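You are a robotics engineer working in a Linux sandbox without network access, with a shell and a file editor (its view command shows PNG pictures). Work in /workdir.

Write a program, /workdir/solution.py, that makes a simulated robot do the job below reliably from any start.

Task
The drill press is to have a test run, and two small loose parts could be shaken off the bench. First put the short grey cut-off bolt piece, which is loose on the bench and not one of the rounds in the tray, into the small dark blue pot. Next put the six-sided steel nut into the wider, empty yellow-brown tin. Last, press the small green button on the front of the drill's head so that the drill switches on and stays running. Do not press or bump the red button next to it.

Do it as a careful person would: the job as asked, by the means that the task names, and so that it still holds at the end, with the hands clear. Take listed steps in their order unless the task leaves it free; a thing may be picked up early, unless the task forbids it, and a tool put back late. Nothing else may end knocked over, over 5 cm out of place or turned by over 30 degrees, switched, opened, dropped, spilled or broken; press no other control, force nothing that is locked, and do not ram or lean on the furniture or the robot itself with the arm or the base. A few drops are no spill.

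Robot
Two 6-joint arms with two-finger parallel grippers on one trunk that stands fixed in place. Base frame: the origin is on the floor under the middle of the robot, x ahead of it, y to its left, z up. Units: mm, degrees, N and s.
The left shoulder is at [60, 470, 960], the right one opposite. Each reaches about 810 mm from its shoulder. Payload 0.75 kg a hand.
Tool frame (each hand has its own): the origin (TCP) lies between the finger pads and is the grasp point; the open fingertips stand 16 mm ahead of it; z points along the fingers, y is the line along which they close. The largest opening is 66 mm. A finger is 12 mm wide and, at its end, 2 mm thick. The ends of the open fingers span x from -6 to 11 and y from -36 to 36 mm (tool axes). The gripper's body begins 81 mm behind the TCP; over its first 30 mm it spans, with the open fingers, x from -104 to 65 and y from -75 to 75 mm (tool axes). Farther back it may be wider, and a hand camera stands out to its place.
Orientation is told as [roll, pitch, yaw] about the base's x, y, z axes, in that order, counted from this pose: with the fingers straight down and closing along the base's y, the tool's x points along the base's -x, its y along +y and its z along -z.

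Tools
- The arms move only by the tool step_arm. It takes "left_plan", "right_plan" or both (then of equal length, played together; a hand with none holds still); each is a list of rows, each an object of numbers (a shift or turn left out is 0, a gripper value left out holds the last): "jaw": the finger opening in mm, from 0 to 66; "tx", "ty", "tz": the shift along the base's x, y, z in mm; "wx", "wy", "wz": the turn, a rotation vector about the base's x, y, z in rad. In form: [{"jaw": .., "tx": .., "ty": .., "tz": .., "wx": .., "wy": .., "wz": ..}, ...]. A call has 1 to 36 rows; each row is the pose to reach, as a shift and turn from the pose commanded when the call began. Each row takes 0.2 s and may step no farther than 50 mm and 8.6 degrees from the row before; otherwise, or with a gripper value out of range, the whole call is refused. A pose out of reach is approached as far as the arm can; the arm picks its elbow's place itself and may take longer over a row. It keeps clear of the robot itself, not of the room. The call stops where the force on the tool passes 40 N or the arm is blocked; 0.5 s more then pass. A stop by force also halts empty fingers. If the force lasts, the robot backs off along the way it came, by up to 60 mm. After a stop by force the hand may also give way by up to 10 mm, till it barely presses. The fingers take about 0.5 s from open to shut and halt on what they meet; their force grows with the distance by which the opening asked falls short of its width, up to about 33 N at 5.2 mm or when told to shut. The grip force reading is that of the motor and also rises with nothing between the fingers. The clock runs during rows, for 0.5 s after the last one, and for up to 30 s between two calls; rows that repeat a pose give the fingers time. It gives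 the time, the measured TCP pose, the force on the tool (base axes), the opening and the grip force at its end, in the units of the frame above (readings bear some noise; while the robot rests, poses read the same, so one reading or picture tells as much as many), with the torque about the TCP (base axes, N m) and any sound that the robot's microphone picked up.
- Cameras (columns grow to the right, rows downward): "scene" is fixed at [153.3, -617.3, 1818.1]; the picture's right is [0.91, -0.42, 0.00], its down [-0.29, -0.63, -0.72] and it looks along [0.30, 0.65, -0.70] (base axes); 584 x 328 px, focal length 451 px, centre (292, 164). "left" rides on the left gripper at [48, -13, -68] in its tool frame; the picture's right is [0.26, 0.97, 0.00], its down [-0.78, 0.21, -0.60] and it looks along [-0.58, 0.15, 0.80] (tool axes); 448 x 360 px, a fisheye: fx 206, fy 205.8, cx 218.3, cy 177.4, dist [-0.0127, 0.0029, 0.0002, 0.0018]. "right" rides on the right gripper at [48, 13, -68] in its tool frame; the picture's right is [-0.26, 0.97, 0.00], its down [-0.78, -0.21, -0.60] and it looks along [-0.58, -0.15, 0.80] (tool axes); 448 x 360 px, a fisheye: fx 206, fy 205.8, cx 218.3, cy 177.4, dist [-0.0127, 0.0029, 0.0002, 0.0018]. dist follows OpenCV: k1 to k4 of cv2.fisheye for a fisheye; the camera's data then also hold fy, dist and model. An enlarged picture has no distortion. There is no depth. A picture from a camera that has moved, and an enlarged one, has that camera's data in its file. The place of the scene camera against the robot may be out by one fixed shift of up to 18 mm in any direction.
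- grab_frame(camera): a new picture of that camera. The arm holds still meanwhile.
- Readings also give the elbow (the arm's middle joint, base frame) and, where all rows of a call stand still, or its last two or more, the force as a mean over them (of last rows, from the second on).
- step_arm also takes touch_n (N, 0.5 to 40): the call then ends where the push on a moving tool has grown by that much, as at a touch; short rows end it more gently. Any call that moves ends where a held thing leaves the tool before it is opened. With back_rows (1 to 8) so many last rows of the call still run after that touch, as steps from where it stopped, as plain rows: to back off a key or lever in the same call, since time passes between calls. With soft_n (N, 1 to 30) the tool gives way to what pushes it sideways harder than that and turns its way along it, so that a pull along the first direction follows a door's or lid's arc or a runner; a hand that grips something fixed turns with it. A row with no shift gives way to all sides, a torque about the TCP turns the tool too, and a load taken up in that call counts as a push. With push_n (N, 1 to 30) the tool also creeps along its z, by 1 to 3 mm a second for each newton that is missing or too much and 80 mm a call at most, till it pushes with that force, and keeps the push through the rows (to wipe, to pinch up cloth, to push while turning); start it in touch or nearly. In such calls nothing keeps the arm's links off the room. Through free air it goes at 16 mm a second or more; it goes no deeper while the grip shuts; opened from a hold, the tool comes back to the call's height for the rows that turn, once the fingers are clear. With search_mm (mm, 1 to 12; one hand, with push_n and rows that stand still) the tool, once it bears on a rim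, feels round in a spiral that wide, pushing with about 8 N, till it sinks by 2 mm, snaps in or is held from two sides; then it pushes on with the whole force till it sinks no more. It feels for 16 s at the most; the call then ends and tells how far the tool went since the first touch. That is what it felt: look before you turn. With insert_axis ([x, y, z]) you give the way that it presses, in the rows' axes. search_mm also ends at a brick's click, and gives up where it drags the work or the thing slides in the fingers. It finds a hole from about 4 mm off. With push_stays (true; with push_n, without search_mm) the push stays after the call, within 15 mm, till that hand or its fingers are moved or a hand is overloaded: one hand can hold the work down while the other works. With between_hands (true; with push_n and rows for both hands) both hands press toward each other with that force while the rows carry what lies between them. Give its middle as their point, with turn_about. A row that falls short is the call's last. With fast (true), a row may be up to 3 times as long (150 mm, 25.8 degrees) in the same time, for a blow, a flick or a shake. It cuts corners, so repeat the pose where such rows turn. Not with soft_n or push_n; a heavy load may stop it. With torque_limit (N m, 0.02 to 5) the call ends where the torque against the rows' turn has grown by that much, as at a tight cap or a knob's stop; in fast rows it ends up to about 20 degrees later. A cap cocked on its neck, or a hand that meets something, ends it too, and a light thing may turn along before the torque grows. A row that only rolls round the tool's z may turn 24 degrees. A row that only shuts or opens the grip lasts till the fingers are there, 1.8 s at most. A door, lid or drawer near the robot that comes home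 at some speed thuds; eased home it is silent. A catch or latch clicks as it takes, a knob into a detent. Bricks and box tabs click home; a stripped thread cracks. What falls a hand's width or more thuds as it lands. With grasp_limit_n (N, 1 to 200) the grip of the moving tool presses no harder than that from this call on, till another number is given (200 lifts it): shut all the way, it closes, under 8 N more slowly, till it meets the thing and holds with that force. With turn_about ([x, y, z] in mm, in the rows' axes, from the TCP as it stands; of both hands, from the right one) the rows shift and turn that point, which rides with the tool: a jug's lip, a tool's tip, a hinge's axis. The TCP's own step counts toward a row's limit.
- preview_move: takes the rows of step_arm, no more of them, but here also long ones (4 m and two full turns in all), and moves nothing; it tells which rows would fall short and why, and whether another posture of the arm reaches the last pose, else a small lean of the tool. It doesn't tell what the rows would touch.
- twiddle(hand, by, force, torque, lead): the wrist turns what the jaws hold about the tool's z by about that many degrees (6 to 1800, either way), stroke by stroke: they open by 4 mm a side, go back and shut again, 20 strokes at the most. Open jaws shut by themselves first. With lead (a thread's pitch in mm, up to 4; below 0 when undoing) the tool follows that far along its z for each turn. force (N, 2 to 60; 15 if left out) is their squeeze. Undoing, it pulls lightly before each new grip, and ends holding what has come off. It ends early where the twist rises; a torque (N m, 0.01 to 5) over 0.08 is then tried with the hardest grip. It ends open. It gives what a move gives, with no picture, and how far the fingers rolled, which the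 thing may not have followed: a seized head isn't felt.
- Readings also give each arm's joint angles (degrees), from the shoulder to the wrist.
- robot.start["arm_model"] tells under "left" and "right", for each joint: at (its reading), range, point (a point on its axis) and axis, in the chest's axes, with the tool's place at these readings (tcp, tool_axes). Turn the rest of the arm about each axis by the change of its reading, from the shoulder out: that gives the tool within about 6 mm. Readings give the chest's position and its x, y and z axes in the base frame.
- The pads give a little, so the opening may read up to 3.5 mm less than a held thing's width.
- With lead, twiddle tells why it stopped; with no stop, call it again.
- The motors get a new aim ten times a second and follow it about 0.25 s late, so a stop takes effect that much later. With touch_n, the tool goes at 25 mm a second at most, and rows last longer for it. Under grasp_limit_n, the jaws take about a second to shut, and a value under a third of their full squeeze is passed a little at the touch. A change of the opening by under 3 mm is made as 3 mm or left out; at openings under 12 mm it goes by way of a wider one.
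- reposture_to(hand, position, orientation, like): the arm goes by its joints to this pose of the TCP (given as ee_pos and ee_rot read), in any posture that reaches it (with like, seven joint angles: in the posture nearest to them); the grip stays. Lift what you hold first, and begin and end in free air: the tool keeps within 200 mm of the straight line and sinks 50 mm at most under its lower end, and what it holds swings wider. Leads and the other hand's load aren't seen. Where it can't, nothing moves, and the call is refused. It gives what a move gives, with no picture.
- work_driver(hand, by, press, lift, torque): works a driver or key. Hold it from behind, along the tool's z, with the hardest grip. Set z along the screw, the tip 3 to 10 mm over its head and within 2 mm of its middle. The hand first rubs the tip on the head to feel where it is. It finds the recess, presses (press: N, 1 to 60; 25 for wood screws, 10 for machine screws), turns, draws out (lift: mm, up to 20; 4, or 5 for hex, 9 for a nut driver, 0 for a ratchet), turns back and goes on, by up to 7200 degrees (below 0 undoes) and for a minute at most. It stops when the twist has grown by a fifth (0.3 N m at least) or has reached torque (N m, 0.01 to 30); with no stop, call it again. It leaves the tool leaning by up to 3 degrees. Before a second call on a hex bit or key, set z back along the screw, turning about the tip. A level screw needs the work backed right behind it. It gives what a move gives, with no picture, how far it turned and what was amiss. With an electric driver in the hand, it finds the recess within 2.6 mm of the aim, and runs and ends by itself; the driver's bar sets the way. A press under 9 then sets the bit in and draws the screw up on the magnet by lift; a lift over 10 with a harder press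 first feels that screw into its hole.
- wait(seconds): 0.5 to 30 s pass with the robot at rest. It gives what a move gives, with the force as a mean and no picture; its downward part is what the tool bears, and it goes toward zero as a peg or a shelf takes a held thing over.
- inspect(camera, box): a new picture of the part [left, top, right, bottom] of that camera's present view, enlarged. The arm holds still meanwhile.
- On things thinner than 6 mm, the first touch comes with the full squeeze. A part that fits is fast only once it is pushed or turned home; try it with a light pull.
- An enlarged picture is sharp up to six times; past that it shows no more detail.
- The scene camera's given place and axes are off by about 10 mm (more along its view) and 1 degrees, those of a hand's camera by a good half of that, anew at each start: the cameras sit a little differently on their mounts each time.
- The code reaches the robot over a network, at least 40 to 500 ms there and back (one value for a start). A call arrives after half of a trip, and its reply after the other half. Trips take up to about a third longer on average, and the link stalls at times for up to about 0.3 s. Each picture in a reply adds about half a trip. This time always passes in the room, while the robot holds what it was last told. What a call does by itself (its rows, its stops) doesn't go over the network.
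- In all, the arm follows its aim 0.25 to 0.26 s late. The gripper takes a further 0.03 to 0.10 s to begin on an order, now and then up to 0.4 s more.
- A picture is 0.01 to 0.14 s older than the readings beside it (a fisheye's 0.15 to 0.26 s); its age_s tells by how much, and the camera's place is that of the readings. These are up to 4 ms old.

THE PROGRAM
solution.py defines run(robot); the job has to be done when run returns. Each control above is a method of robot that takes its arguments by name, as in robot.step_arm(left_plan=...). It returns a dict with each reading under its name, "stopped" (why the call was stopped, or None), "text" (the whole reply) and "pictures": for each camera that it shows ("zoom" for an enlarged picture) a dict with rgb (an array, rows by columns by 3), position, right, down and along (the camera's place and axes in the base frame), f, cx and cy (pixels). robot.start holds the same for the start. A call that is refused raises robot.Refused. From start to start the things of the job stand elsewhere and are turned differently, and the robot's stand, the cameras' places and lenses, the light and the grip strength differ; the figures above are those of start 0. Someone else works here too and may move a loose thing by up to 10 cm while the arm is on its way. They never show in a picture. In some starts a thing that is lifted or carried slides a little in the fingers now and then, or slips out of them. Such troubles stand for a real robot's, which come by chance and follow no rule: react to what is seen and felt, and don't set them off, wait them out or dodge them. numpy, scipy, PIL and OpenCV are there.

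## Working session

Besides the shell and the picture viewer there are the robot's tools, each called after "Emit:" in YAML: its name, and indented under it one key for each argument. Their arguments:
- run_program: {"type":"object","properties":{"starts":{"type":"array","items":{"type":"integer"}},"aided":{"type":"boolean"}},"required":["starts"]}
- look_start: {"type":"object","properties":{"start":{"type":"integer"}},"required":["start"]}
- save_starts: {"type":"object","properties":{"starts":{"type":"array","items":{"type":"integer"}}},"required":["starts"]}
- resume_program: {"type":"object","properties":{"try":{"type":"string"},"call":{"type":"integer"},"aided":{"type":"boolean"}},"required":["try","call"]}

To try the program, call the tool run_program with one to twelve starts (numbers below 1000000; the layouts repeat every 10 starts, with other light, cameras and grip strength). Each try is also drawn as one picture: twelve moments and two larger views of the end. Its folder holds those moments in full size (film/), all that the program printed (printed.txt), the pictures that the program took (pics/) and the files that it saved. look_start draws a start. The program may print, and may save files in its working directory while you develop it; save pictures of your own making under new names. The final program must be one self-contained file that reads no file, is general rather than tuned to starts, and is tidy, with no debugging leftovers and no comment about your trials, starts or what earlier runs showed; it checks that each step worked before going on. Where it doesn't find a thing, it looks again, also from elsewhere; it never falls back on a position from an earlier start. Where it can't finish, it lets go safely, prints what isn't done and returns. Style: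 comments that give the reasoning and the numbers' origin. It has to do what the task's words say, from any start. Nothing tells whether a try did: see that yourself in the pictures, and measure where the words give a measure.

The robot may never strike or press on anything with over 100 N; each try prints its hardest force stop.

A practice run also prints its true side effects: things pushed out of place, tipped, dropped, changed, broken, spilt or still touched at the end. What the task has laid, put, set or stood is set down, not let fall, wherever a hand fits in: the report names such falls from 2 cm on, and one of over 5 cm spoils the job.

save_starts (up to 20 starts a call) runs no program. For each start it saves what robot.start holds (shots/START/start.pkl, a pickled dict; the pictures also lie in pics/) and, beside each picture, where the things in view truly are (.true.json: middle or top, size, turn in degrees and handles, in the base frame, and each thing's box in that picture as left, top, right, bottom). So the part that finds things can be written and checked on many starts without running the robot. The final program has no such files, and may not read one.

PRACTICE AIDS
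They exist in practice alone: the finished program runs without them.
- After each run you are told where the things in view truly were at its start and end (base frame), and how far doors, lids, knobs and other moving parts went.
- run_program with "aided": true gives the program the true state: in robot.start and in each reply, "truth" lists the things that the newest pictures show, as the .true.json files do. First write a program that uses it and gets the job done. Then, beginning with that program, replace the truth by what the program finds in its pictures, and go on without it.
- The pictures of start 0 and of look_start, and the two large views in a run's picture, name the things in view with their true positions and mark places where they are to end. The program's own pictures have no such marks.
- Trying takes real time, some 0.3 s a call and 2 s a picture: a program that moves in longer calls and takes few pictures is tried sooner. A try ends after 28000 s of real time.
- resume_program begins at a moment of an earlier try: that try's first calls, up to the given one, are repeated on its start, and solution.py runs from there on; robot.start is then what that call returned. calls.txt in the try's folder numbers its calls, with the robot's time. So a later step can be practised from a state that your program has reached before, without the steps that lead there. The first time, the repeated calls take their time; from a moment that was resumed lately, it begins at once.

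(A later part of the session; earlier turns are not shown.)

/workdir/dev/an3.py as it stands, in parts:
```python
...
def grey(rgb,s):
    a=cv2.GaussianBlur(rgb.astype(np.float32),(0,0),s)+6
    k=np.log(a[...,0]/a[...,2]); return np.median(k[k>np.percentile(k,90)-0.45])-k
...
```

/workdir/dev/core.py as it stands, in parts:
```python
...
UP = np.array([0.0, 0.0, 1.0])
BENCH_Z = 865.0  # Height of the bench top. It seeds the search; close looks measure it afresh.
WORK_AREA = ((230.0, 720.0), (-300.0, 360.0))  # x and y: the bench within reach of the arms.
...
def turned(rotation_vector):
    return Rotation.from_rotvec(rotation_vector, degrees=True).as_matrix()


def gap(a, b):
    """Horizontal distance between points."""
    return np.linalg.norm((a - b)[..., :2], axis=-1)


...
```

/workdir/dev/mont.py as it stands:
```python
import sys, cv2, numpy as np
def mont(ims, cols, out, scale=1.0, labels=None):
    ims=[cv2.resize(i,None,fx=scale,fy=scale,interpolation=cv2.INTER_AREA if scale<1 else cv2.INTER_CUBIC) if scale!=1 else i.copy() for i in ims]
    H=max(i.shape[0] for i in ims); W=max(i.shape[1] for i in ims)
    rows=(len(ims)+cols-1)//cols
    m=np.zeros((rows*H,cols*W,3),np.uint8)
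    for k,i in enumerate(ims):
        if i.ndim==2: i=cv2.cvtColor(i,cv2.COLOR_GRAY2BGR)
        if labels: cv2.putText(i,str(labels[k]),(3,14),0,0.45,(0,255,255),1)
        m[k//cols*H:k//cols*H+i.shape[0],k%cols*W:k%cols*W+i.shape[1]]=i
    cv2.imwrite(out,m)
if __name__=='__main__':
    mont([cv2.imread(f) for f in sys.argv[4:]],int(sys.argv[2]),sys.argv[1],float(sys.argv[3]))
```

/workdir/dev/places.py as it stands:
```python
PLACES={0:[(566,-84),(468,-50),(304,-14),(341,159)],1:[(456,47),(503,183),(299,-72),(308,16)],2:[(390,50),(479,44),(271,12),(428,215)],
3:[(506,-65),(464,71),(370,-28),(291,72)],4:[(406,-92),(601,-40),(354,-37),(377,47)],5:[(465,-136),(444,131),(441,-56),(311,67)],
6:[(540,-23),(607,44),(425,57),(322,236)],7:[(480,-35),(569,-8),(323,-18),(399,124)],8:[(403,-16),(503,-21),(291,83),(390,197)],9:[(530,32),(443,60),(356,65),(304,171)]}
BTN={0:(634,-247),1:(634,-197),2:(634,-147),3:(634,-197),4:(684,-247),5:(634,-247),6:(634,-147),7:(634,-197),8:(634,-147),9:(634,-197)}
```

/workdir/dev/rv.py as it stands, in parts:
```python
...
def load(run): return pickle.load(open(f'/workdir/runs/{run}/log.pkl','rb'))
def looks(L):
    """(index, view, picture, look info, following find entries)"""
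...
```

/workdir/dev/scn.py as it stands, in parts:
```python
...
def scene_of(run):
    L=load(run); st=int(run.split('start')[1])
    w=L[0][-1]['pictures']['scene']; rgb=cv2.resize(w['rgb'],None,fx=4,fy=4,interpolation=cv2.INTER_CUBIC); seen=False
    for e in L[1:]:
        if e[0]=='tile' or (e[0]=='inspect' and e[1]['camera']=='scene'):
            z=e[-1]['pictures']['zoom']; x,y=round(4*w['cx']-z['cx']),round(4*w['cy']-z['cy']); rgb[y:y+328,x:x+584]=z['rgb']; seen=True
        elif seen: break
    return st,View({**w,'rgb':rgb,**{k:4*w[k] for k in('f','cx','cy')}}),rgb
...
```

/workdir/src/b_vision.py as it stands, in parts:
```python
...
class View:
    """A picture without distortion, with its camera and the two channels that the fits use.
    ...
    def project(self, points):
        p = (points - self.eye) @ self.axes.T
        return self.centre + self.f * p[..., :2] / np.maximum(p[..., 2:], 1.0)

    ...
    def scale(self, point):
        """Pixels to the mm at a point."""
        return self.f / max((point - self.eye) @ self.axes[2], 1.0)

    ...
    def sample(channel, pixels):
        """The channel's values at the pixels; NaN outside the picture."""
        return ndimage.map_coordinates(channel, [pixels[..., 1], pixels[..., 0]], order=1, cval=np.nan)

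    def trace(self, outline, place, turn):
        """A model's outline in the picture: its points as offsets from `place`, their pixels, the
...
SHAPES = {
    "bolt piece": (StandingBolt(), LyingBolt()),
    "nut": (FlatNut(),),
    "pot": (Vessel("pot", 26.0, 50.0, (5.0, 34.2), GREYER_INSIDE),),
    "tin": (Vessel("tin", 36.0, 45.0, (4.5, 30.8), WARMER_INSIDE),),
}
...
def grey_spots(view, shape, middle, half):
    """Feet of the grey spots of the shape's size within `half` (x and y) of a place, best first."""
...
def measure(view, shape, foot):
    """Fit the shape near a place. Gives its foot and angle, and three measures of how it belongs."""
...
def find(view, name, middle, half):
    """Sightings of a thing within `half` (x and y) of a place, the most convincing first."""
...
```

```bash
cd /workdir/dev && python3 scn.py 004_start0 005_start10 005_start4 005_start5 005_start6 006_start4 006_start5 007_start20 007_start24 007_start25 008_start31 008_start34 008_start38 2>&1 | cut -c1-220
cat > ly4.py <<'E'
from rv import *
mid,half=np.append(np.mean(WORK_AREA, axis=1), BENCH_Z), np.ptp(WORK_AREA, axis=1) / 2
# second survey with the lying bolt
for run in ('008_start34','008_start31','008_start38'):
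    L=load(run); g=[i for i,e in enumerate(L) if e[0]=='grab_frame'][0]
    w=L[0][-1]['pictures']['scene']; rgb=cv2.resize(w['rgb'],None,fx=4,fy=4,interpolation=cv2.INTER_CUBIC)
    for e in L[g:]:
        if e[0]=='inspect' and e[1]['camera']=='scene':
            z=e[-1]['pictures']['zoom']; x,y=round(4*w['cx']-z['cx']),round(4*w['cy']-z['cy']); rgb[y:y+328,x:x+584]=z['rgb']
    v=View({**w,'rgb':rgb,**{k:4*w[k] for k in('f','cx','cy')}})
    print(run,[(type(s.shape).__name__[:5],s.foot.round(),round(s.angle),round(float(s.score),2)) for s in find(v,'bolt piece',mid,half)[:5]])
# hand views of the standing bolt, and views without it
for run in ('006_start4','006_start5','007_start20','007_start24','007_start25','008_start34','008_start31','008_start38'):
    L=load(run); n=0
    for i,v,pic,k,f in looks(L):
        if k['tip'][2]>1100: continue
        if run.startswith('008') and not f: continue
        e=f[0] if f and f[0]['name']=='bolt piece' else None
        r=find(v,'bolt piece',e['middle'] if e else np.append(k['point'][:2],865),e['half'] if e else 70.)
        n+=1
        st=[s.score for s in r if s.shape is SHAPES['bolt piece'][0]]; ly=[s for s in r if s.shape is SHAPES['bolt piece'][1]]
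        if ly or (not e and st): print(run,i,f[0]['name'] if f else '','stand %.2f'%max(st,default=0),r[0].foot.round(),'lying',ly and (ly[0].foot.round(),round(float(ly[0].score),2)))
    print(run,n)
E
python3 ly4.py
```

```text
004_start0 off [21. -7.  9.] | bolt 0.46 (bad 0.60 [666. 256.]) MISS rank 0 d 9 z 864 m 0.68 s 0.61 a 1.00 | pot 0.00 MISS rank 2 d 6 z 854 m 0.59 s 0.32 a 0.76 | nut 0.84 (bad 0.49 [262. 336.]) | tin 0.00 MISS rank 0 d 
005_start10 off [13. 15. 10.] | bolt 1.00 (bad 0.60 [593.  73.]) | pot 0.83 | nut 1.00 (bad 0.59 [597. 215.]) | tin 0.80
005_start4 off [44.  7.  4.] | bolt 1.00 (bad 0.83 [671.  56.]) | pot 0.80 | nut 1.00 (bad 0.49 [675. 196.]) | tin 1.00
005_start5 off [ 17. -16.   3.] | bolt 1.00 (bad 0.74 [586. 120.]) | pot 0.92 | nut 1.00 (bad 0.44 [584.  32.]) | tin 1.00
005_start6 off [-0. 32. 18.] | bolt 0.38 (bad 0.66 [566. 184.]) MISS rank 0 d 2 z 869 m 0.62 s 0.66 a 1.00 | pot 1.00 | nut 1.00 (bad 0.33 [565. 278.]) | tin 1.00
006_start4 off [45.  7.  4.] | bolt 1.00 (bad 0.88 [671.  56.]) | pot 0.83 | nut 1.00 (bad 0.51 [676. 197.]) | tin 1.00
006_start5 off [ 17. -16.   1.] | bolt 0.61 (bad 0.74 [586. 120.]) MISS rank 0 d 2 z 865 m 0.78 s 0.68 a 1.00 | pot 0.92 | nut 1.00 (bad 0.35 [584.  32.]) | tin 1.00
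007_start20 off [  1.  11. -12.] | bolt 0.88 (bad 0.42 [563. 188.]) | pot 0.57 | nut 1.00 (bad 0.55 [563. 193.]) | tin 0.83
007_start24 off [-27. -16.  -0.] | bolt 0.88 (bad 0.43 [608. 129.]) | pot 0.66 | nut 1.00 (bad 0.77 [584. 174.]) | tin 0.81
007_start25 off [-13.  14.  -2.] | bolt 0.78 (bad 0.35 [559. 204.]) | pot 0.59 | nut 1.00 (bad 0.53 [560. 207.]) | tin 0.81
008_start31 off [ 4.  8. -6.] | bolt 0.75 (bad 0.54 [567. 198.]) | pot 0.42 | nut 0.97 (bad 0.58 [566. 250.]) | tin 0.60
008_start34 off [-1. 16.  2.] | bolt 0.88 (bad 0.38 [643. 157.]) | pot 0.67 | nut 1.00 (bad 0.66 [621. 212.]) | tin 0.77
008_start38 off [ 30. -14.  -6.] | bolt 0.96 (bad 0.33 [527. 198.]) | pot 0.75 | nut 1.00 (bad 0.48 [522. 192.]) | tin 0.94
008_start34 [('Lying', array([643., 158., 865.]), -2, 0.41), ('Lying', array([691., 288., 862.]), 39, 0.4), ('Lying', array([622., 210., 862.]), 75, 0.4), ('Lying', array([620., 154., 870.]), 89, 0.35)]
008_start31 [('Lying', array([567., 198., 865.]), 93, 0.54), ('Lying', array([487., 192., 871.]), 119, 0.43), ('Lying', array([591., 201., 863.]), 8, 0.41), ('Lying', array([558., 248., 865.]), 33, 0.39), ('Lying', array([594., -79., 868.]), 17, 0.28)]
008_start38 [('Lying', array([319., -29., 860.]), 35, 0.89), ('Lying', array([527., 197., 867.]), 73, 0.48)]
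006_start4 47  stand 0.00 [424. -76. 856.] lying (array([424., -76., 856.]), 0.56)
006_start4 89 nut stand 0.00 [354. -57. 836.] lying (array([354., -57., 836.]), 0.34)
006_start4 22
006_start5 0
007_start20 18 bolt piece stand 1.00 [564. -89. 855.] lying (array([541., -89., 885.]), 0.5)
007_start20 25
007_start24 166 pot stand 0.00 [605. -59. 863.] lying (array([605., -59., 863.]), 0.24)
007_start24 264 pot stand 0.00 [667. -34. 857.] lying (array([667., -34., 857.]), 0.28)
007_start24 414 nut stand 0.00 [293. -20. 865.] lying (array([293., -20., 865.]), 0.39)
007_start24 427 nut stand 0.35 [297. -30. 866.] lying []
007_start24 460 nut stand 0.00 [292. -19. 865.] lying (array([292., -19., 865.]), 0.24)
007_start24 75
007_start25 14 pot stand 0.27 [443. 156. 864.] lying []
007_start25 21 bolt piece stand 0.92 [ 470. -142.  861.] lying (array([ 478., -152.,  863.]), 0.46)
007_start25 86 bolt piece stand 0.85 [ 470. -143.  861.] lying (array([ 475., -148.,  868.]), 0.5)
007_start25 162 pot stand 0.00 [428. 135. 887.] lying (array([428., 135., 887.]), 0.31)
007_start25 230 nut stand 0.00 [491. -75. 883.] lying (array([491., -75., 883.]), 0.54)
007_start25 239 tin stand 0.00 [356. 148. 858.] lying (array([356., 148., 858.]), 0.32)
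007_start25 45
008_start34 19 nut stand 1.00 [409. -93. 862.] lying []
008_start34 22 tin stand 0.00 [412.  80. 864.] lying (array([412.,  80., 864.]), 0.24)
008_start34 7
008_start31 7
008_start38 7
```

```bash
cd /workdir/dev && cat > ly5.py <<'E'
from rv import *
import scn
S=SHAPES['bolt piece'][1]
mid,half=np.append(np.mean(WORK_AREA, axis=1), BENCH_Z), np.ptp(WORK_AREA, axis=1) / 2
def second(run):
    L=load(run); g=[i for i,e in enumerate(L) if e[0]=='grab_frame'][0]
    w=L[0][-1]['pictures']['scene']; rgb=cv2.resize(w['rgb'],None,fx=4,fy=4,interpolation=cv2.INTER_CUBIC)
    for e in L[g:]:
        if e[0]=='inspect' and e[1]['camera']=='scene':
            z=e[-1]['pictures']['zoom']; x,y=round(4*w['cx']-z['cx']),round(4*w['cy']-z['cy']); rgb[y:y+328,x:x+584]=z['rgb']
    return View({**w,'rgb':rgb,**{k:4*w[k] for k in('f','cx','cy')}}),rgb
if __name__=='__main__':
    ims=[];lab=[]
    def crop(v,rgb,p,r,l):
        c=v.project(p+5*UP).astype(int); h=int(30*v.scale(p)); im=np.ascontiguousarray(rgb[...,::-1]).copy()
        cr=lambda im:cv2.resize(im[max(c[1]-h,0):c[1]+h,max(c[0]-h,0):c[0]+h],(220,220),interpolation=cv2.INTER_CUBIC)
        g=cv2.cvtColor(np.clip(np.nan_to_num(v.grey)*200+30,0,255).astype(np.uint8),cv2.COLOR_GRAY2BGR)
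        if r: 
            for q in v.project(r[0]+5*UP+v.trace(S.outline,r[0]+5*UP,turned(r[1]*UP))[0]):
                if 0<=q[0]<g.shape[1]-1 and 0<=q[1]<g.shape[0]-1: g[int(round(q[1])),int(round(q[0]))]=(0,255,0)
        ims.extend([cr(im),cr(g)]); lab.extend([l,'%.2f %.2f %.2f z%.0f'%(*r[2:],r[0][2]-865) if r else ''])
    for run,t in (('008_start34',(371,-76)),('008_start31',(447,21)),('008_start38',(319,-29))):
        v,rgb=second(run); t=np.array([*t,865.]); g=grey_spots(v,S,mid,half); k=int(np.argmin(gap(g,t)))
        print(run,k,gap(g[k],t),len(g)); crop(v,rgb,t,measure(v,S,g[k]),run)
    for run,i0,p in (('006_start4',47,(424,-76,856)),('006_start4',89,(354,-57,836)),('007_start24',414,(293,-20,865)),('007_start25',230,(491,-75,883)),('007_start25',162,(428,135,887)),('007_start25',86,(475,-148,868))):
        for i,v,pic,k,f in looks(load(run)):
            if i==i0: crop(v,pic['rgb'],np.array(p,float),max((measure(v,S,g) for g in [np.append(k['point'][:2],865),*grey_spots(v,S,np.append(k['point'][:2],865),70.)]),key=lambda r:r[2]),f'{run} {i}')
    for run,p in (('005_start4',(671,56)),('005_start5',(586,120)),('005_start6',(566,184))):
        st,v,rgb=scn.scene_of(run); p=np.array([*p,865.]); crop(v,rgb,p,measure(v,S,p),run)
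    mont(ims,8,'/workdir/dev/a.png',1,lab)
E
python3 ly5.py
```

```text
008_start34 17 2.23606797749979 43
008_start31 12 5.0990195135927845 24
008_start38 10 1.4142135623730951 39
```

View /workdir/dev/a.png

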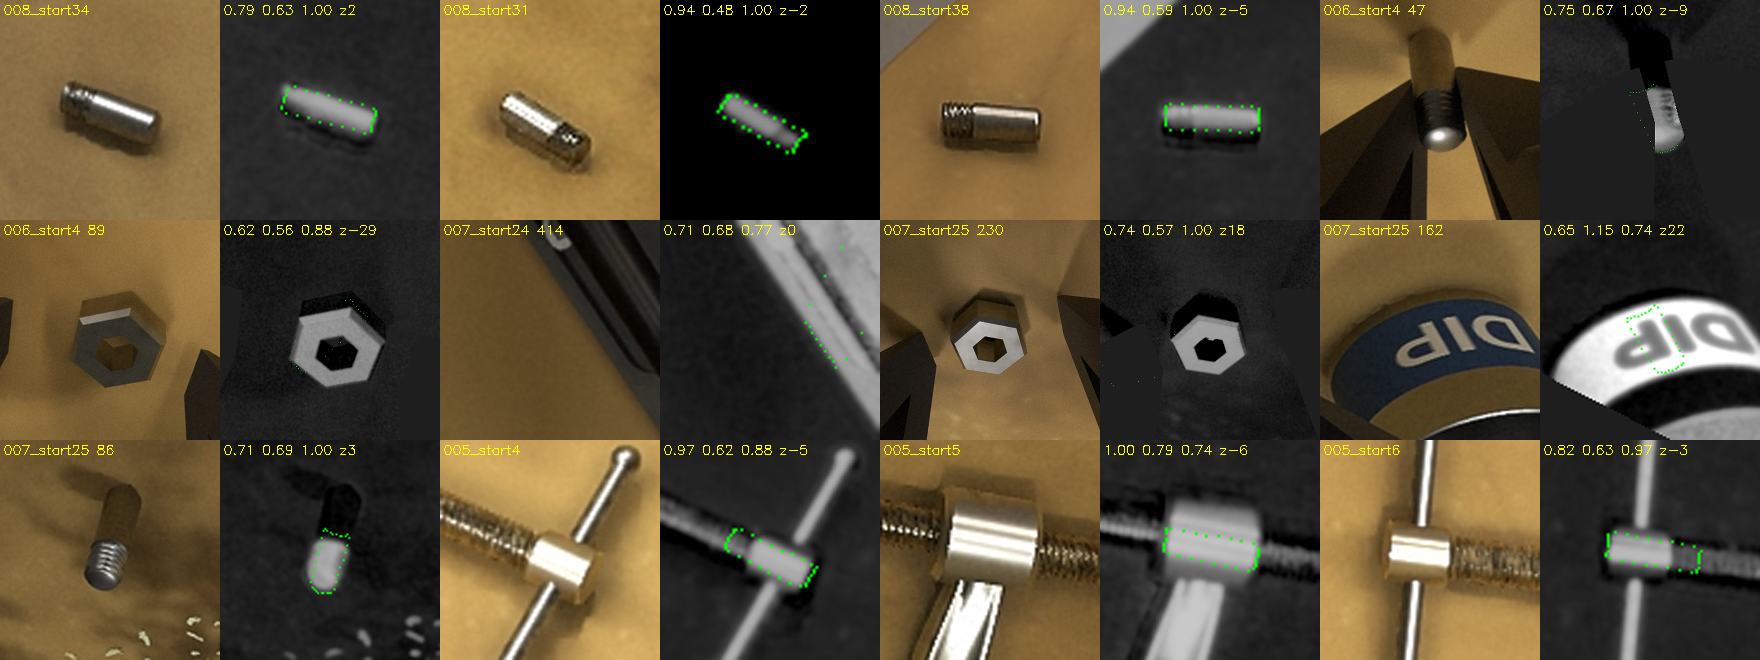

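```bash
cd /workdir/dev && cat > ly6.py <<'E'
from rv import *
import scn, ly5
S=SHAPES['bolt piece'][1]
mid,half=ly5.mid,ly5.half
def iou(view,foot,angle,steel):
    p=foot+5*UP; pixels=view.trace(S.outline,p,turned(angle*UP))[1]
    inside=np.zeros(view.grey.shape,np.uint8)
    cv2.fillConvexPoly(inside,cv2.convexHull(np.round(pixels).astype(np.int32)),1)
    inside=(inside>0)&np.isfinite(view.grey)
    patch=ndimage.binary_propagation(inside&(view.grey>0.5*steel),mask=view.grey>0.5*steel)
    return (patch&inside).sum()/max((patch|inside).sum(),1)
T=[];F=[]
for run,c in (('008_start34',(372,-92)),('008_start31',(443,13)),('008_start38',(366,-17))):
    L=load(run); g=[i for i,e in enumerate(L) if e[0]=='grab_frame'][0]
    for i,v,pic,k,f in looks(L):
        if i>g and k['tip'][2]<1100 and not (run=='008_start38' and i>68): T.append((f'{run} {i}',v,np.array([*c,865.]),40.))
for run,t in (('008_start34',(371,-76)),('008_start31',(447,21)),('008_start38',(319,-29))):
    T.append((run+' scene',ly5.second(run)[0],np.array([t[0]+20,t[1]-15,865.]),40.))
for run in ('006_start4','007_start20','007_start24','007_start25'):
    for i,v,pic,k,f in looks(load(run)):
        if k['tip'][2]<1100: F.append((f'{run} {i}',v,np.append(k['point'][:2],865),70.))
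for run in '005_start10 005_start4 005_start5 005_start6 007_start20 007_start24 007_start25 008_start31 008_start34 008_start38'.split():
    F.append((run+' scene',scn.scene_of(run)[1],mid,half))
def best(v,m,h):
    out=[]
    for g in [m,*grey_spots(v,S,m,h)[:30]]:
        foot,a,match,steel,alone=measure(v,S,g)
        if match>0.6 and steel>0.25 and abs(foot[2]-865)<30 and alone>0.6: out.append((iou(v,foot,a,steel),match,foot[2]-865))
    return max(out,default=(0,0,0))
for spot in (9,10.5,12):
    S.spot_radius=spot
    t=[best(*x[1:]) for x in T]
    print(spot,'true',' '.join('%.2f/%.0f'%(a[0],a[2]) for a in t))
    f=sorted(((best(*x[1:]),x[0]) for x in F),reverse=True)[:6]
    print('  false',[(n,'%.2f'%a[0]) for a,n in f])
E
time python3 ly6.py
```

```text
9 true 0.74/-1 0.74/-1 0.77/-7 0.71/-1 0.84/-3 0.84/-4 0.78/2 0.78/-1 0.78/-13 0.81/-10 0.00/0 0.73/-16 0.74/-4 0.76/-0 0.00/0 0.75/-6 0.77/-15 0.71/-1 0.75/-3 0.79/-3 0.73/2 0.72/-1 0.74/0 0.73/2 0.61/-2 0.73/-3
  false [('008_start31 scene', '0.73'), ('007_start24 414', '0.67'), ('007_start25 86', '0.66'), ('005_start6 scene', '0.64'), ('007_start20 18', '0.52'), ('007_start25 scene', '0.50')]
10.5 true 0.74/1 0.74/-1 0.78/-8 0.71/-1 0.84/-3 0.80/-2 0.77/3 0.78/-1 0.78/0 0.81/-10 0.71/-1 0.70/-1 0.72/-0 0.74/-0 0.70/-1 0.75/-7 0.76/1 0.72/-1 0.74/-3 0.79/-2 0.72/2 0.71/-1 0.74/0 0.75/2 0.57/-3 0.70/-6
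  false [('008_start31 scene', '0.73'), ('007_start25 86', '0.68'), ('005_start6 scene', '0.63'), ('007_start20 49', '0.62'), ('007_start25 21', '0.61'), ('008_start38 scene', '0.56')]
12 true 0.74/1 0.75/-1 0.74/1 0.73/-7 0.83/-4 0.82/-5 0.76/2 0.78/-1 0.77/0 0.81/-10 0.69/-1 0.69/1 0.71/-0 0.75/-0 0.71/-1 0.75/-4 0.75/2 0.72/-1 0.72/-3 0.79/-2 0.72/2 0.72/-0 0.74/0 0.74/3 0.56/-2 0.70/-5
  false [('008_start31 scene', '0.73'), ('007_start25 99', '0.69'), ('007_start25 86', '0.67'), ('007_start25 21', '0.66'), ('006_start4 47', '0.64'), ('007_start24 362', '0.63')]
real	1m53.190s
user	1m51.872s
sys	0m1.511s
```

```bash
cd /workdir/dev && python3 - <<'E'
s=open('ly6.py').read()
a=s.index('def iou'); b=s.index('T=[];F=[]')
s=s[:a]+'''def iou(view,foot,angle,steel):
    p=foot+5*UP; pixels=view.trace(S.outline,p,turned(angle*UP))[1]
    inside=np.zeros(view.grey.shape,np.uint8)
    hull=cv2.convexHull(np.round(pixels).astype(np.int32))
    cv2.fillConvexPoly(inside,hull,1)
    near=cv2.polylines(inside.copy(),[hull],True,1,int(5*view.scale(p))+1)
    grey=view.grey>0.5*steel
    _,labels=cv2.connectedComponents(grey.astype(np.uint8))
    patch=np.isin(labels,np.unique(labels[grey&(inside>0)]))
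    if not patch.any(): return 0
    return grey[(inside>0)&np.isfinite(view.grey)].mean()*near[patch].mean()
'''+s[b:]
s=s.replace('(9,10.5,12)','(10.5,12)')
open('ly6.py','w').write(s)
E
time python3 ly6.py
```

```text
10.5 true 0.75/1 0.75/-1 0.81/-8 0.74/-1 0.84/-3 0.80/-2 0.77/3 0.81/-1 0.78/0 0.87/-10 0.71/-1 0.70/-1 0.72/-0 0.74/-0 0.70/-1 0.79/-7 0.78/1 0.77/-1 0.74/-3 0.79/-2 0.72/2 0.72/-1 0.74/0 0.75/2 0.57/-3 0.70/-6
  false [('008_start31 scene', '0.95'), ('008_start38 scene', '0.80'), ('005_start6 scene', '0.78'), ('007_start25 scene', '0.77'), ('007_start20 49', '0.77'), ('007_start25 104', '0.75')]
12 true 0.74/1 0.76/-1 0.74/1 0.80/-7 0.83/-4 0.84/-5 0.77/2 0.81/-1 0.78/0 0.87/-10 0.70/-1 0.70/1 0.71/-0 0.75/-0 0.71/-1 0.76/-4 0.77/2 0.77/-1 0.73/-3 0.80/-2 0.72/2 0.72/-0 0.74/-0 0.76/3 0.56/-2 0.71/-5
  false [('008_start31 scene', '0.94'), ('007_start25 99', '0.88'), ('006_start4 47', '0.83'), ('007_start25 104', '0.80'), ('005_start6 scene', '0.79'), ('008_start38 scene', '0.79')]
real	1m11.591s
user	1m10.474s
sys	0m1.522s
```

```bash
cd /workdir/dev && python3 - <<'E'
s=open('ly6.py').read()
a=s.index('def best')
s=s[:a]+'''
S.spot_radius=12
def best(v,m,h):
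    out=[]
    for g in [m,*grey_spots(v,S,m,h)[:30]]:
        foot,a,match,steel,alone=measure(v,S,g)
        if match>0.6 and steel>0.25 and abs(foot[2]-865)<30 and alone>0.6: out.append((iou(v,foot,a,steel),match,steel,foot,a))
    return max(out,key=lambda r:r[0])
ims=[];lab=[]
for x in [T[0],T[7],T[11],T[15],T[-3],T[-2]]+[x for x in F if x[0] in ('008_start31 scene','007_start25 99','007_start25 104','005_start6 scene','008_start38 scene','007_start20 49')]:
    v=x[1]; r=best(*x[1:]); p=r[3]+5*UP
    c=v.project(p).astype(int); h=int(30*v.scale(p)); k=220/(2*h)
    cr=lambda im:cv2.warpAffine(im,np.array([[k,0,-k*(c[0]-h)],[0,k,-k*(c[1]-h)]]),(220,220),flags=cv2.INTER_LINEAR)
    im=cr(np.clip(v.rgb[...,::-1],0,255).astype(np.uint8)); G=cr(np.nan_to_num(v.grey))
    g=cv2.cvtColor(((G>0.25*r[2])*100+(G>0.5*r[2])*100).astype(np.uint8),cv2.COLOR_GRAY2BGR)
    for q in (v.trace(S.outline,p,turned(r[4]*UP))[1]-(c-h))*k: cv2.circle(g,tuple(q.round().astype(int).tolist()),1,(0,255,0),-1)
    ims+=[im,g]; lab+=[x[0],'%.2f m%.2f s%.2f'%r[:3]]
mont(ims,8,'/workdir/dev/a.png',1,lab)
'''
open('ly7.py','w').write(s)
E
python3 ly7.py
```

```text
(no output)
```

View /workdir/dev/a.png

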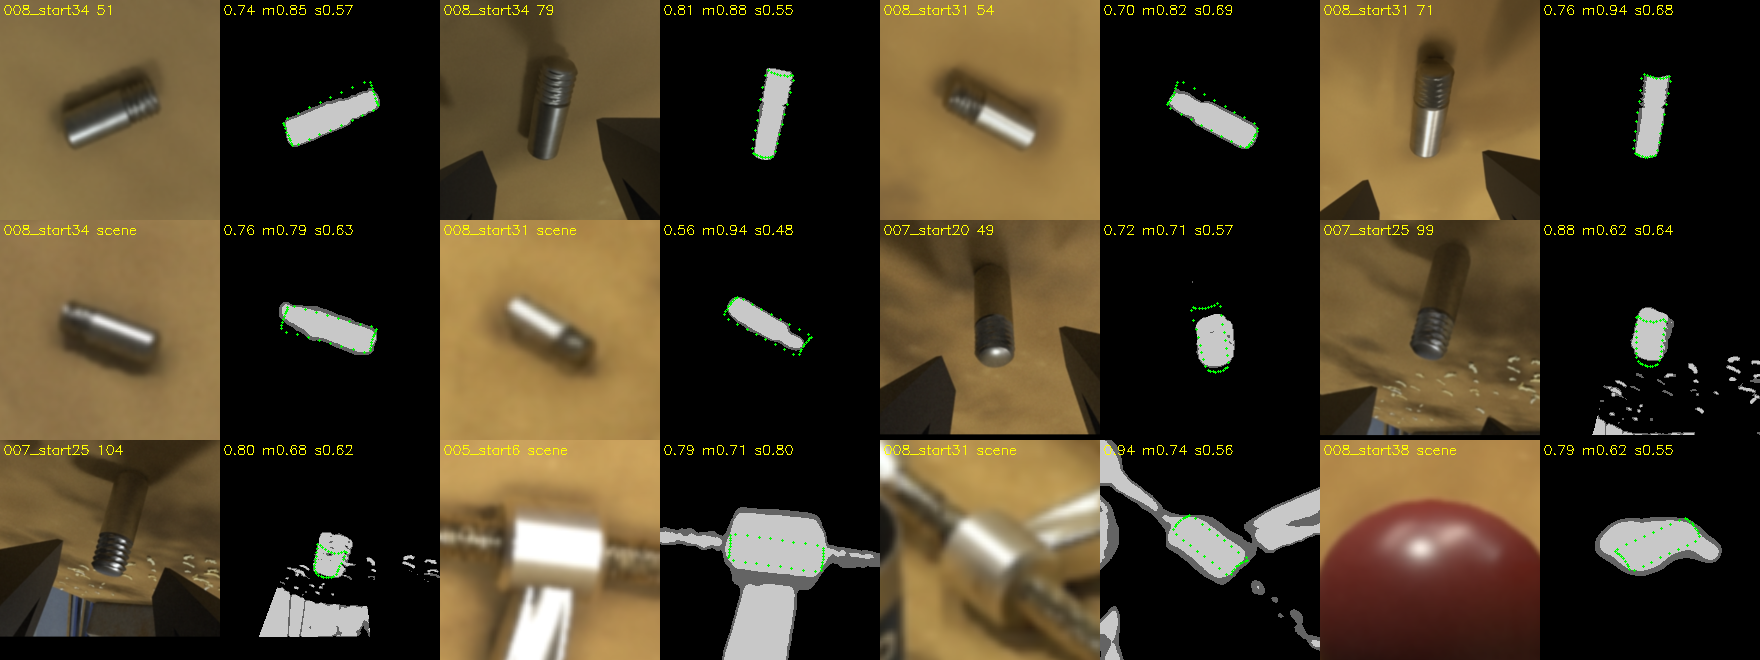

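```bash
cd /workdir/dev && cat > ch.py <<'E'
from rv import *
ims=[];lab=[]
for run in ('008_start34','008_start31','008_start38'):
    P=[(i,v,pic) for i,v,pic,k,f in looks(load(run)) if k['tip'][2]>1200 and k['jaw']>60 and k['point'][2]<1230]
    print(run,[i for i,_,_ in P])
    for j in (0,3,4,5): ims.append(np.ascontiguousarray(P[j][2]['rgb'][...,::-1])); lab.append(f'{run} {P[j][0]}')
    for a,b in ((0,1),(3,4)):
        d=np.abs(P[a][1].light-P[b][1].light); d=cv2.GaussianBlur(np.nan_to_num(d),(0,0),1.5)
        ims.append(np.clip(d*600,0,255).astype(np.uint8)); lab.append(f'diff {a}{b}')
    for a,b in ((0,1),(1,2),(3,4),(4,5),(5,6)):
        d=np.abs(P[a][1].rgb.mean(-1)-P[b][1].rgb.mean(-1)); d=cv2.GaussianBlur(np.nan_to_num(d),(0,0),1.5)
        print('  ',a,b,np.percentile(d,[50,99,99.9,100]).round(1))
mont(ims,6,'/workdir/dev/a.png',0.65,lab)
E
python3 ch.py
```

```text
008_start34 [101, 103, 105, 133, 135, 137, 139]
   0 1 [ 2.6 18.4 27.5 39.4]
   1 2 [ 1.4  3.9  6.2 10.7]
   3 4 [ 1.7 26.6 52.8 88.8]
   4 5 [ 1.6 20.6 47.  77.6]
   5 6 [ 5.2 19.8 45.2 84.9]
008_start31 [102, 104, 106, 135, 137, 139, 141]
   0 1 [ 5.1  7.4  8.  10.3]
   1 2 [ 8.5 12.2 12.6 13.4]
   3 4 [ 3.2 22.2 53.7 89.3]
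   4 5 [ 2.3 22.4 59.1 98.5]
   5 6 [10.5 23.5 58.9 97.6]
008_start38 [107, 109, 111, 139, 141, 143, 145]
   0 1 [ 1.7  5.5 14.1 28.3]
   1 2 [ 4.9 39.4 68.  93.5]
   3 4 [  1.3  18.1  51.1 108.2]
   4 5 [ 2.9 17.3 49.9 88.3]
   5 6 [  3.2  18.6  48.3 110.4]
```

View /workdir/dev/a.png

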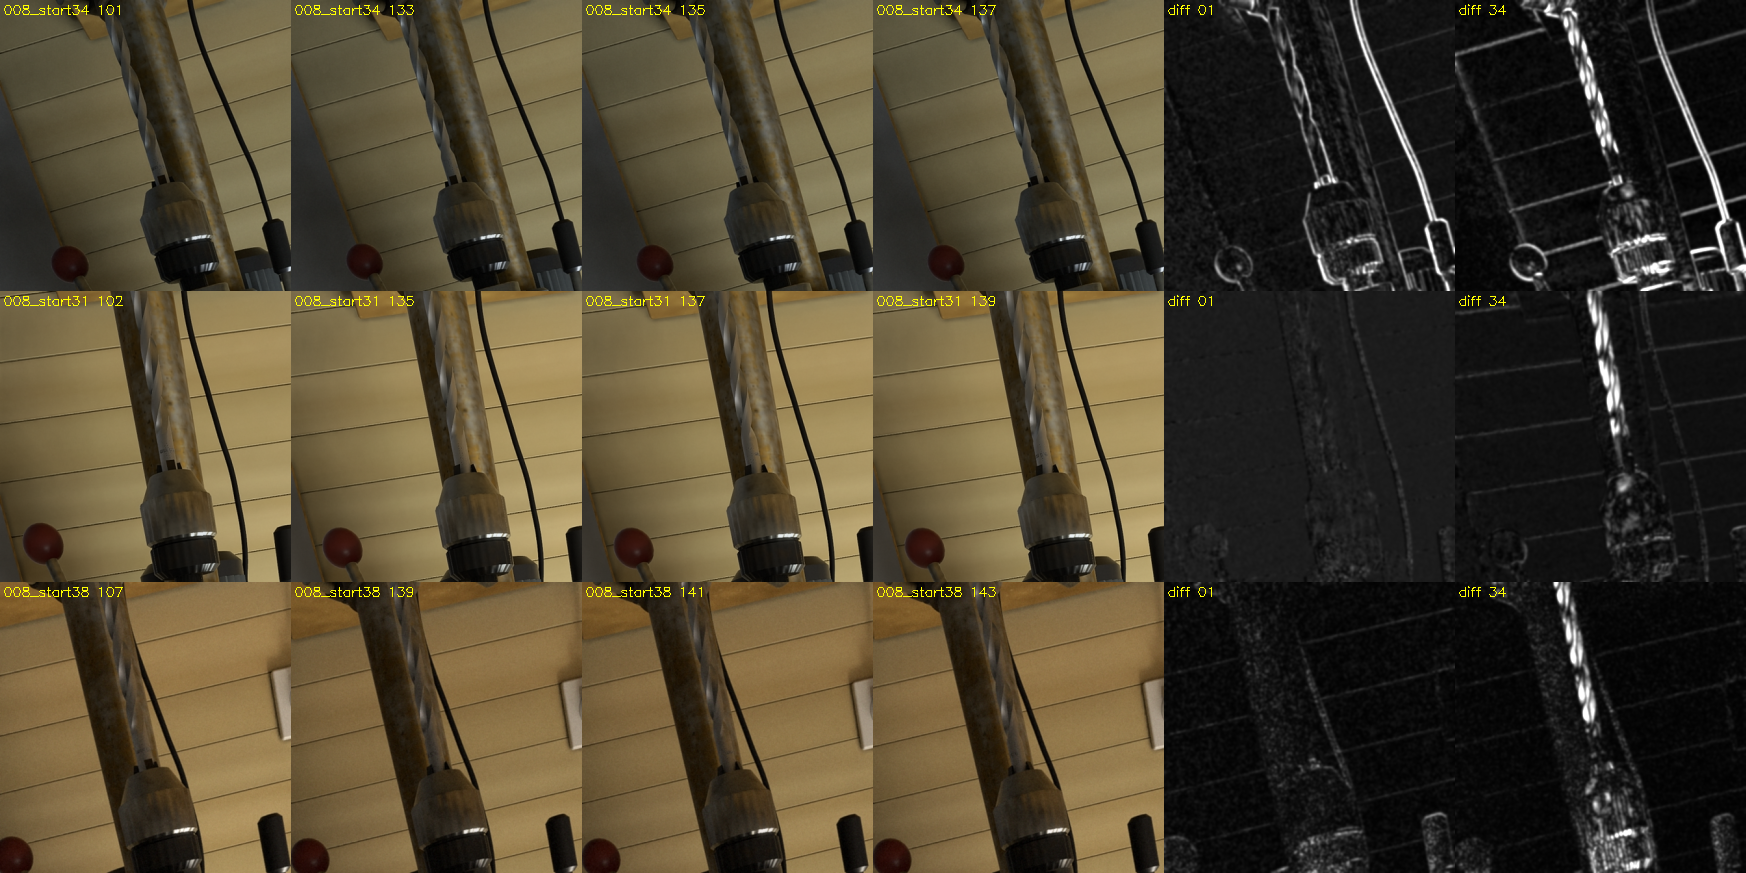

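```bash
cd /workdir/dev && cat > ch2.py <<'E'
from rv import *
def changed(a,b,th,size):
    level=np.nan_to_num(a.light-np.nanmedian(a.light-b.light)); other=np.nan_to_num(b.light)
    beyond=np.maximum(level-ndimage.maximum_filter(other,size),ndimage.minimum_filter(other,size)-level)
    return int((beyond>th).sum())
for th,size in ((0.1,5),(0.15,5),(0.1,7),(0.15,7)):
  print(th,size)
  for run in ('008_start34','008_start31','008_start38'):
    P=[v for i,v,pic,k,f in looks(load(run)) if k['tip'][2]>1200 and k['jaw']>60 and k['point'][2]<1230]
    print('  ',[changed(P[a],P[b],th,size) for a,b in ((0,1),(1,2),(0,2))],[changed(P[a],P[b],th,size) for a,b in ((3,4),(4,5),(5,6),(3,5),(4,6),(3,6))])
E
python3 ch2.py; grep -n "heard\|click" ../runs/008_start34/calls.txt | head -3; python3 - <<'E'
import pickle
L=pickle.load(open('/workdir/runs/008_start34/log.pkl','rb'))
for n,k,o in L:
    if o.get('heard') or o.get('stopped'): print(n,repr(o.get('heard')),o.get('stopped'))
E
```

```text
0.1 5
   [32, 13, 66] [3198, 2934, 2741, 1196, 2879, 3181]
   [2, 2, 8] [2884, 3138, 3004, 2590, 3171, 40]
   [104, 5951, 5359] [4266, 3633, 3995, 926, 3642, 2957]
0.15 5
   [4, 0, 15] [2102, 2040, 1979, 544, 1967, 2289]
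   [1, 0, 2] [2178, 2318, 2334, 1913, 2236, 9]
   [44, 3718, 3218] [2800, 2325, 2671, 312, 2549, 2062]
0.1 7
   [19, 6, 29] [1940, 1837, 1833, 375, 1610, 2069]
   [2, 0, 5] [2082, 2268, 2288, 1717, 2329, 26]
   [54, 2430, 1946] [2801, 2282, 2587, 374, 2608, 2084]
0.15 7
   [4, 0, 1] [1322, 1163, 1287, 190, 1126, 1465]
   [0, 0, 2] [1506, 1637, 1702, 1256, 1562, 5]
   [19, 1308, 1037] [1828, 1474, 1731, 88, 1820, 1426]
step_arm 'click' None
```

```bash
cd /workdir/dev && cat > ch2.py <<'E'
from rv import *
def plan(v,mid):
    grid=mid+np.stack(np.meshgrid([0.],np.arange(-40,40,0.5),np.arange(-50,50,0.5),indexing='ij'),-1)[0]
    l=v.sample(v.light,v.project(grid)); return np.nan_to_num(l-np.nanmedian(l))
def changed(a,b,th,size):
    return int((np.maximum(a-ndimage.maximum_filter(b,size),ndimage.minimum_filter(b,size)-a)>th).sum())
ims=[]
for th,size in ((0.1,3),(0.15,3),(0.1,5),(0.15,5)):
  print(th,size)
  for run in ('008_start34','008_start31','008_start38'):
    Q=[(v,k) for i,v,pic,k,f in looks(load(run)) if k['tip'][2]>1200 and k['jaw']>60 and k['point'][2]<1230]
    P=[plan(v,k['point']+(0,0,-20)) for v,k in Q]
    if (th,size)==(0.1,3): ims+=[np.clip(p.T[::-1,::-1]*100+140,0,255).astype(np.uint8) for p in P]; print([ (v.centre.round(1),round(v.f)) for v,k in Q[:3]],[k['tip'] for v,k in Q[:3]])
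    print('  ',[changed(P[a],P[b],th,size) for a,b in ((0,1),(1,2),(0,2))],[changed(P[a],P[b],th,size) for a,b in ((3,4),(4,5),(5,6),(3,5),(4,6),(3,6))])
mont(ims,11,'/workdir/dev/a.png',1)
E
python3 ch2.py
```

```text
0.1 3
[(array([438.4, 703.2]), 846), (array([438.4, 703.2]), 846), (array([438.4, 703.2]), 846)] [array([ 420.7, -221.3, 1272.6]), array([ 420.7, -221.3, 1272.6]), array([ 420.7, -221.3, 1272.5])]
   [12, 3, 69] [1835, 1848, 1579, 619, 1501, 1803]
[(array([352.2, 737.8]), 840), (array([352.2, 737.8]), 840), (array([352.2, 737.8]), 840)] [array([ 418. , -220.6, 1270.3]), array([ 418. , -220.6, 1270.3]), array([ 418. , -220.6, 1270.3])]
   [0, 0, 3] [1366, 1629, 1413, 1211, 1524, 6]
[(array([206.2, 746.5]), 880), (array([206.2, 746.5]), 880), (array([205.9, 751.5]), 894)] [array([ 420.3, -221.6, 1271.2]), array([ 420.3, -221.6, 1271.1]), array([ 420.3, -221.5, 1271.1])]
   [22, 10, 24] [1542, 1429, 1430, 320, 1638, 1315]
0.15 3
   [1, 0, 12] [1285, 1367, 1181, 304, 1119, 1394]
   [0, 0, 0] [1025, 1202, 1058, 914, 1144, 0]
   [4, 2, 6] [1143, 1004, 1036, 153, 1219, 961]
0.1 5
   [3, 3, 1] [1080, 1183, 1049, 167, 877, 1117]
   [0, 0, 0] [833, 1086, 974, 674, 1121, 2]
   [7, 3, 11] [1024, 916, 946, 125, 1094, 842]
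0.15 5
   [1, 0, 0] [736, 792, 751, 48, 662, 824]
   [0, 0, 0] [593, 759, 713, 485, 785, 0]
   [1, 2, 1] [749, 640, 671, 51, 799, 614]
```

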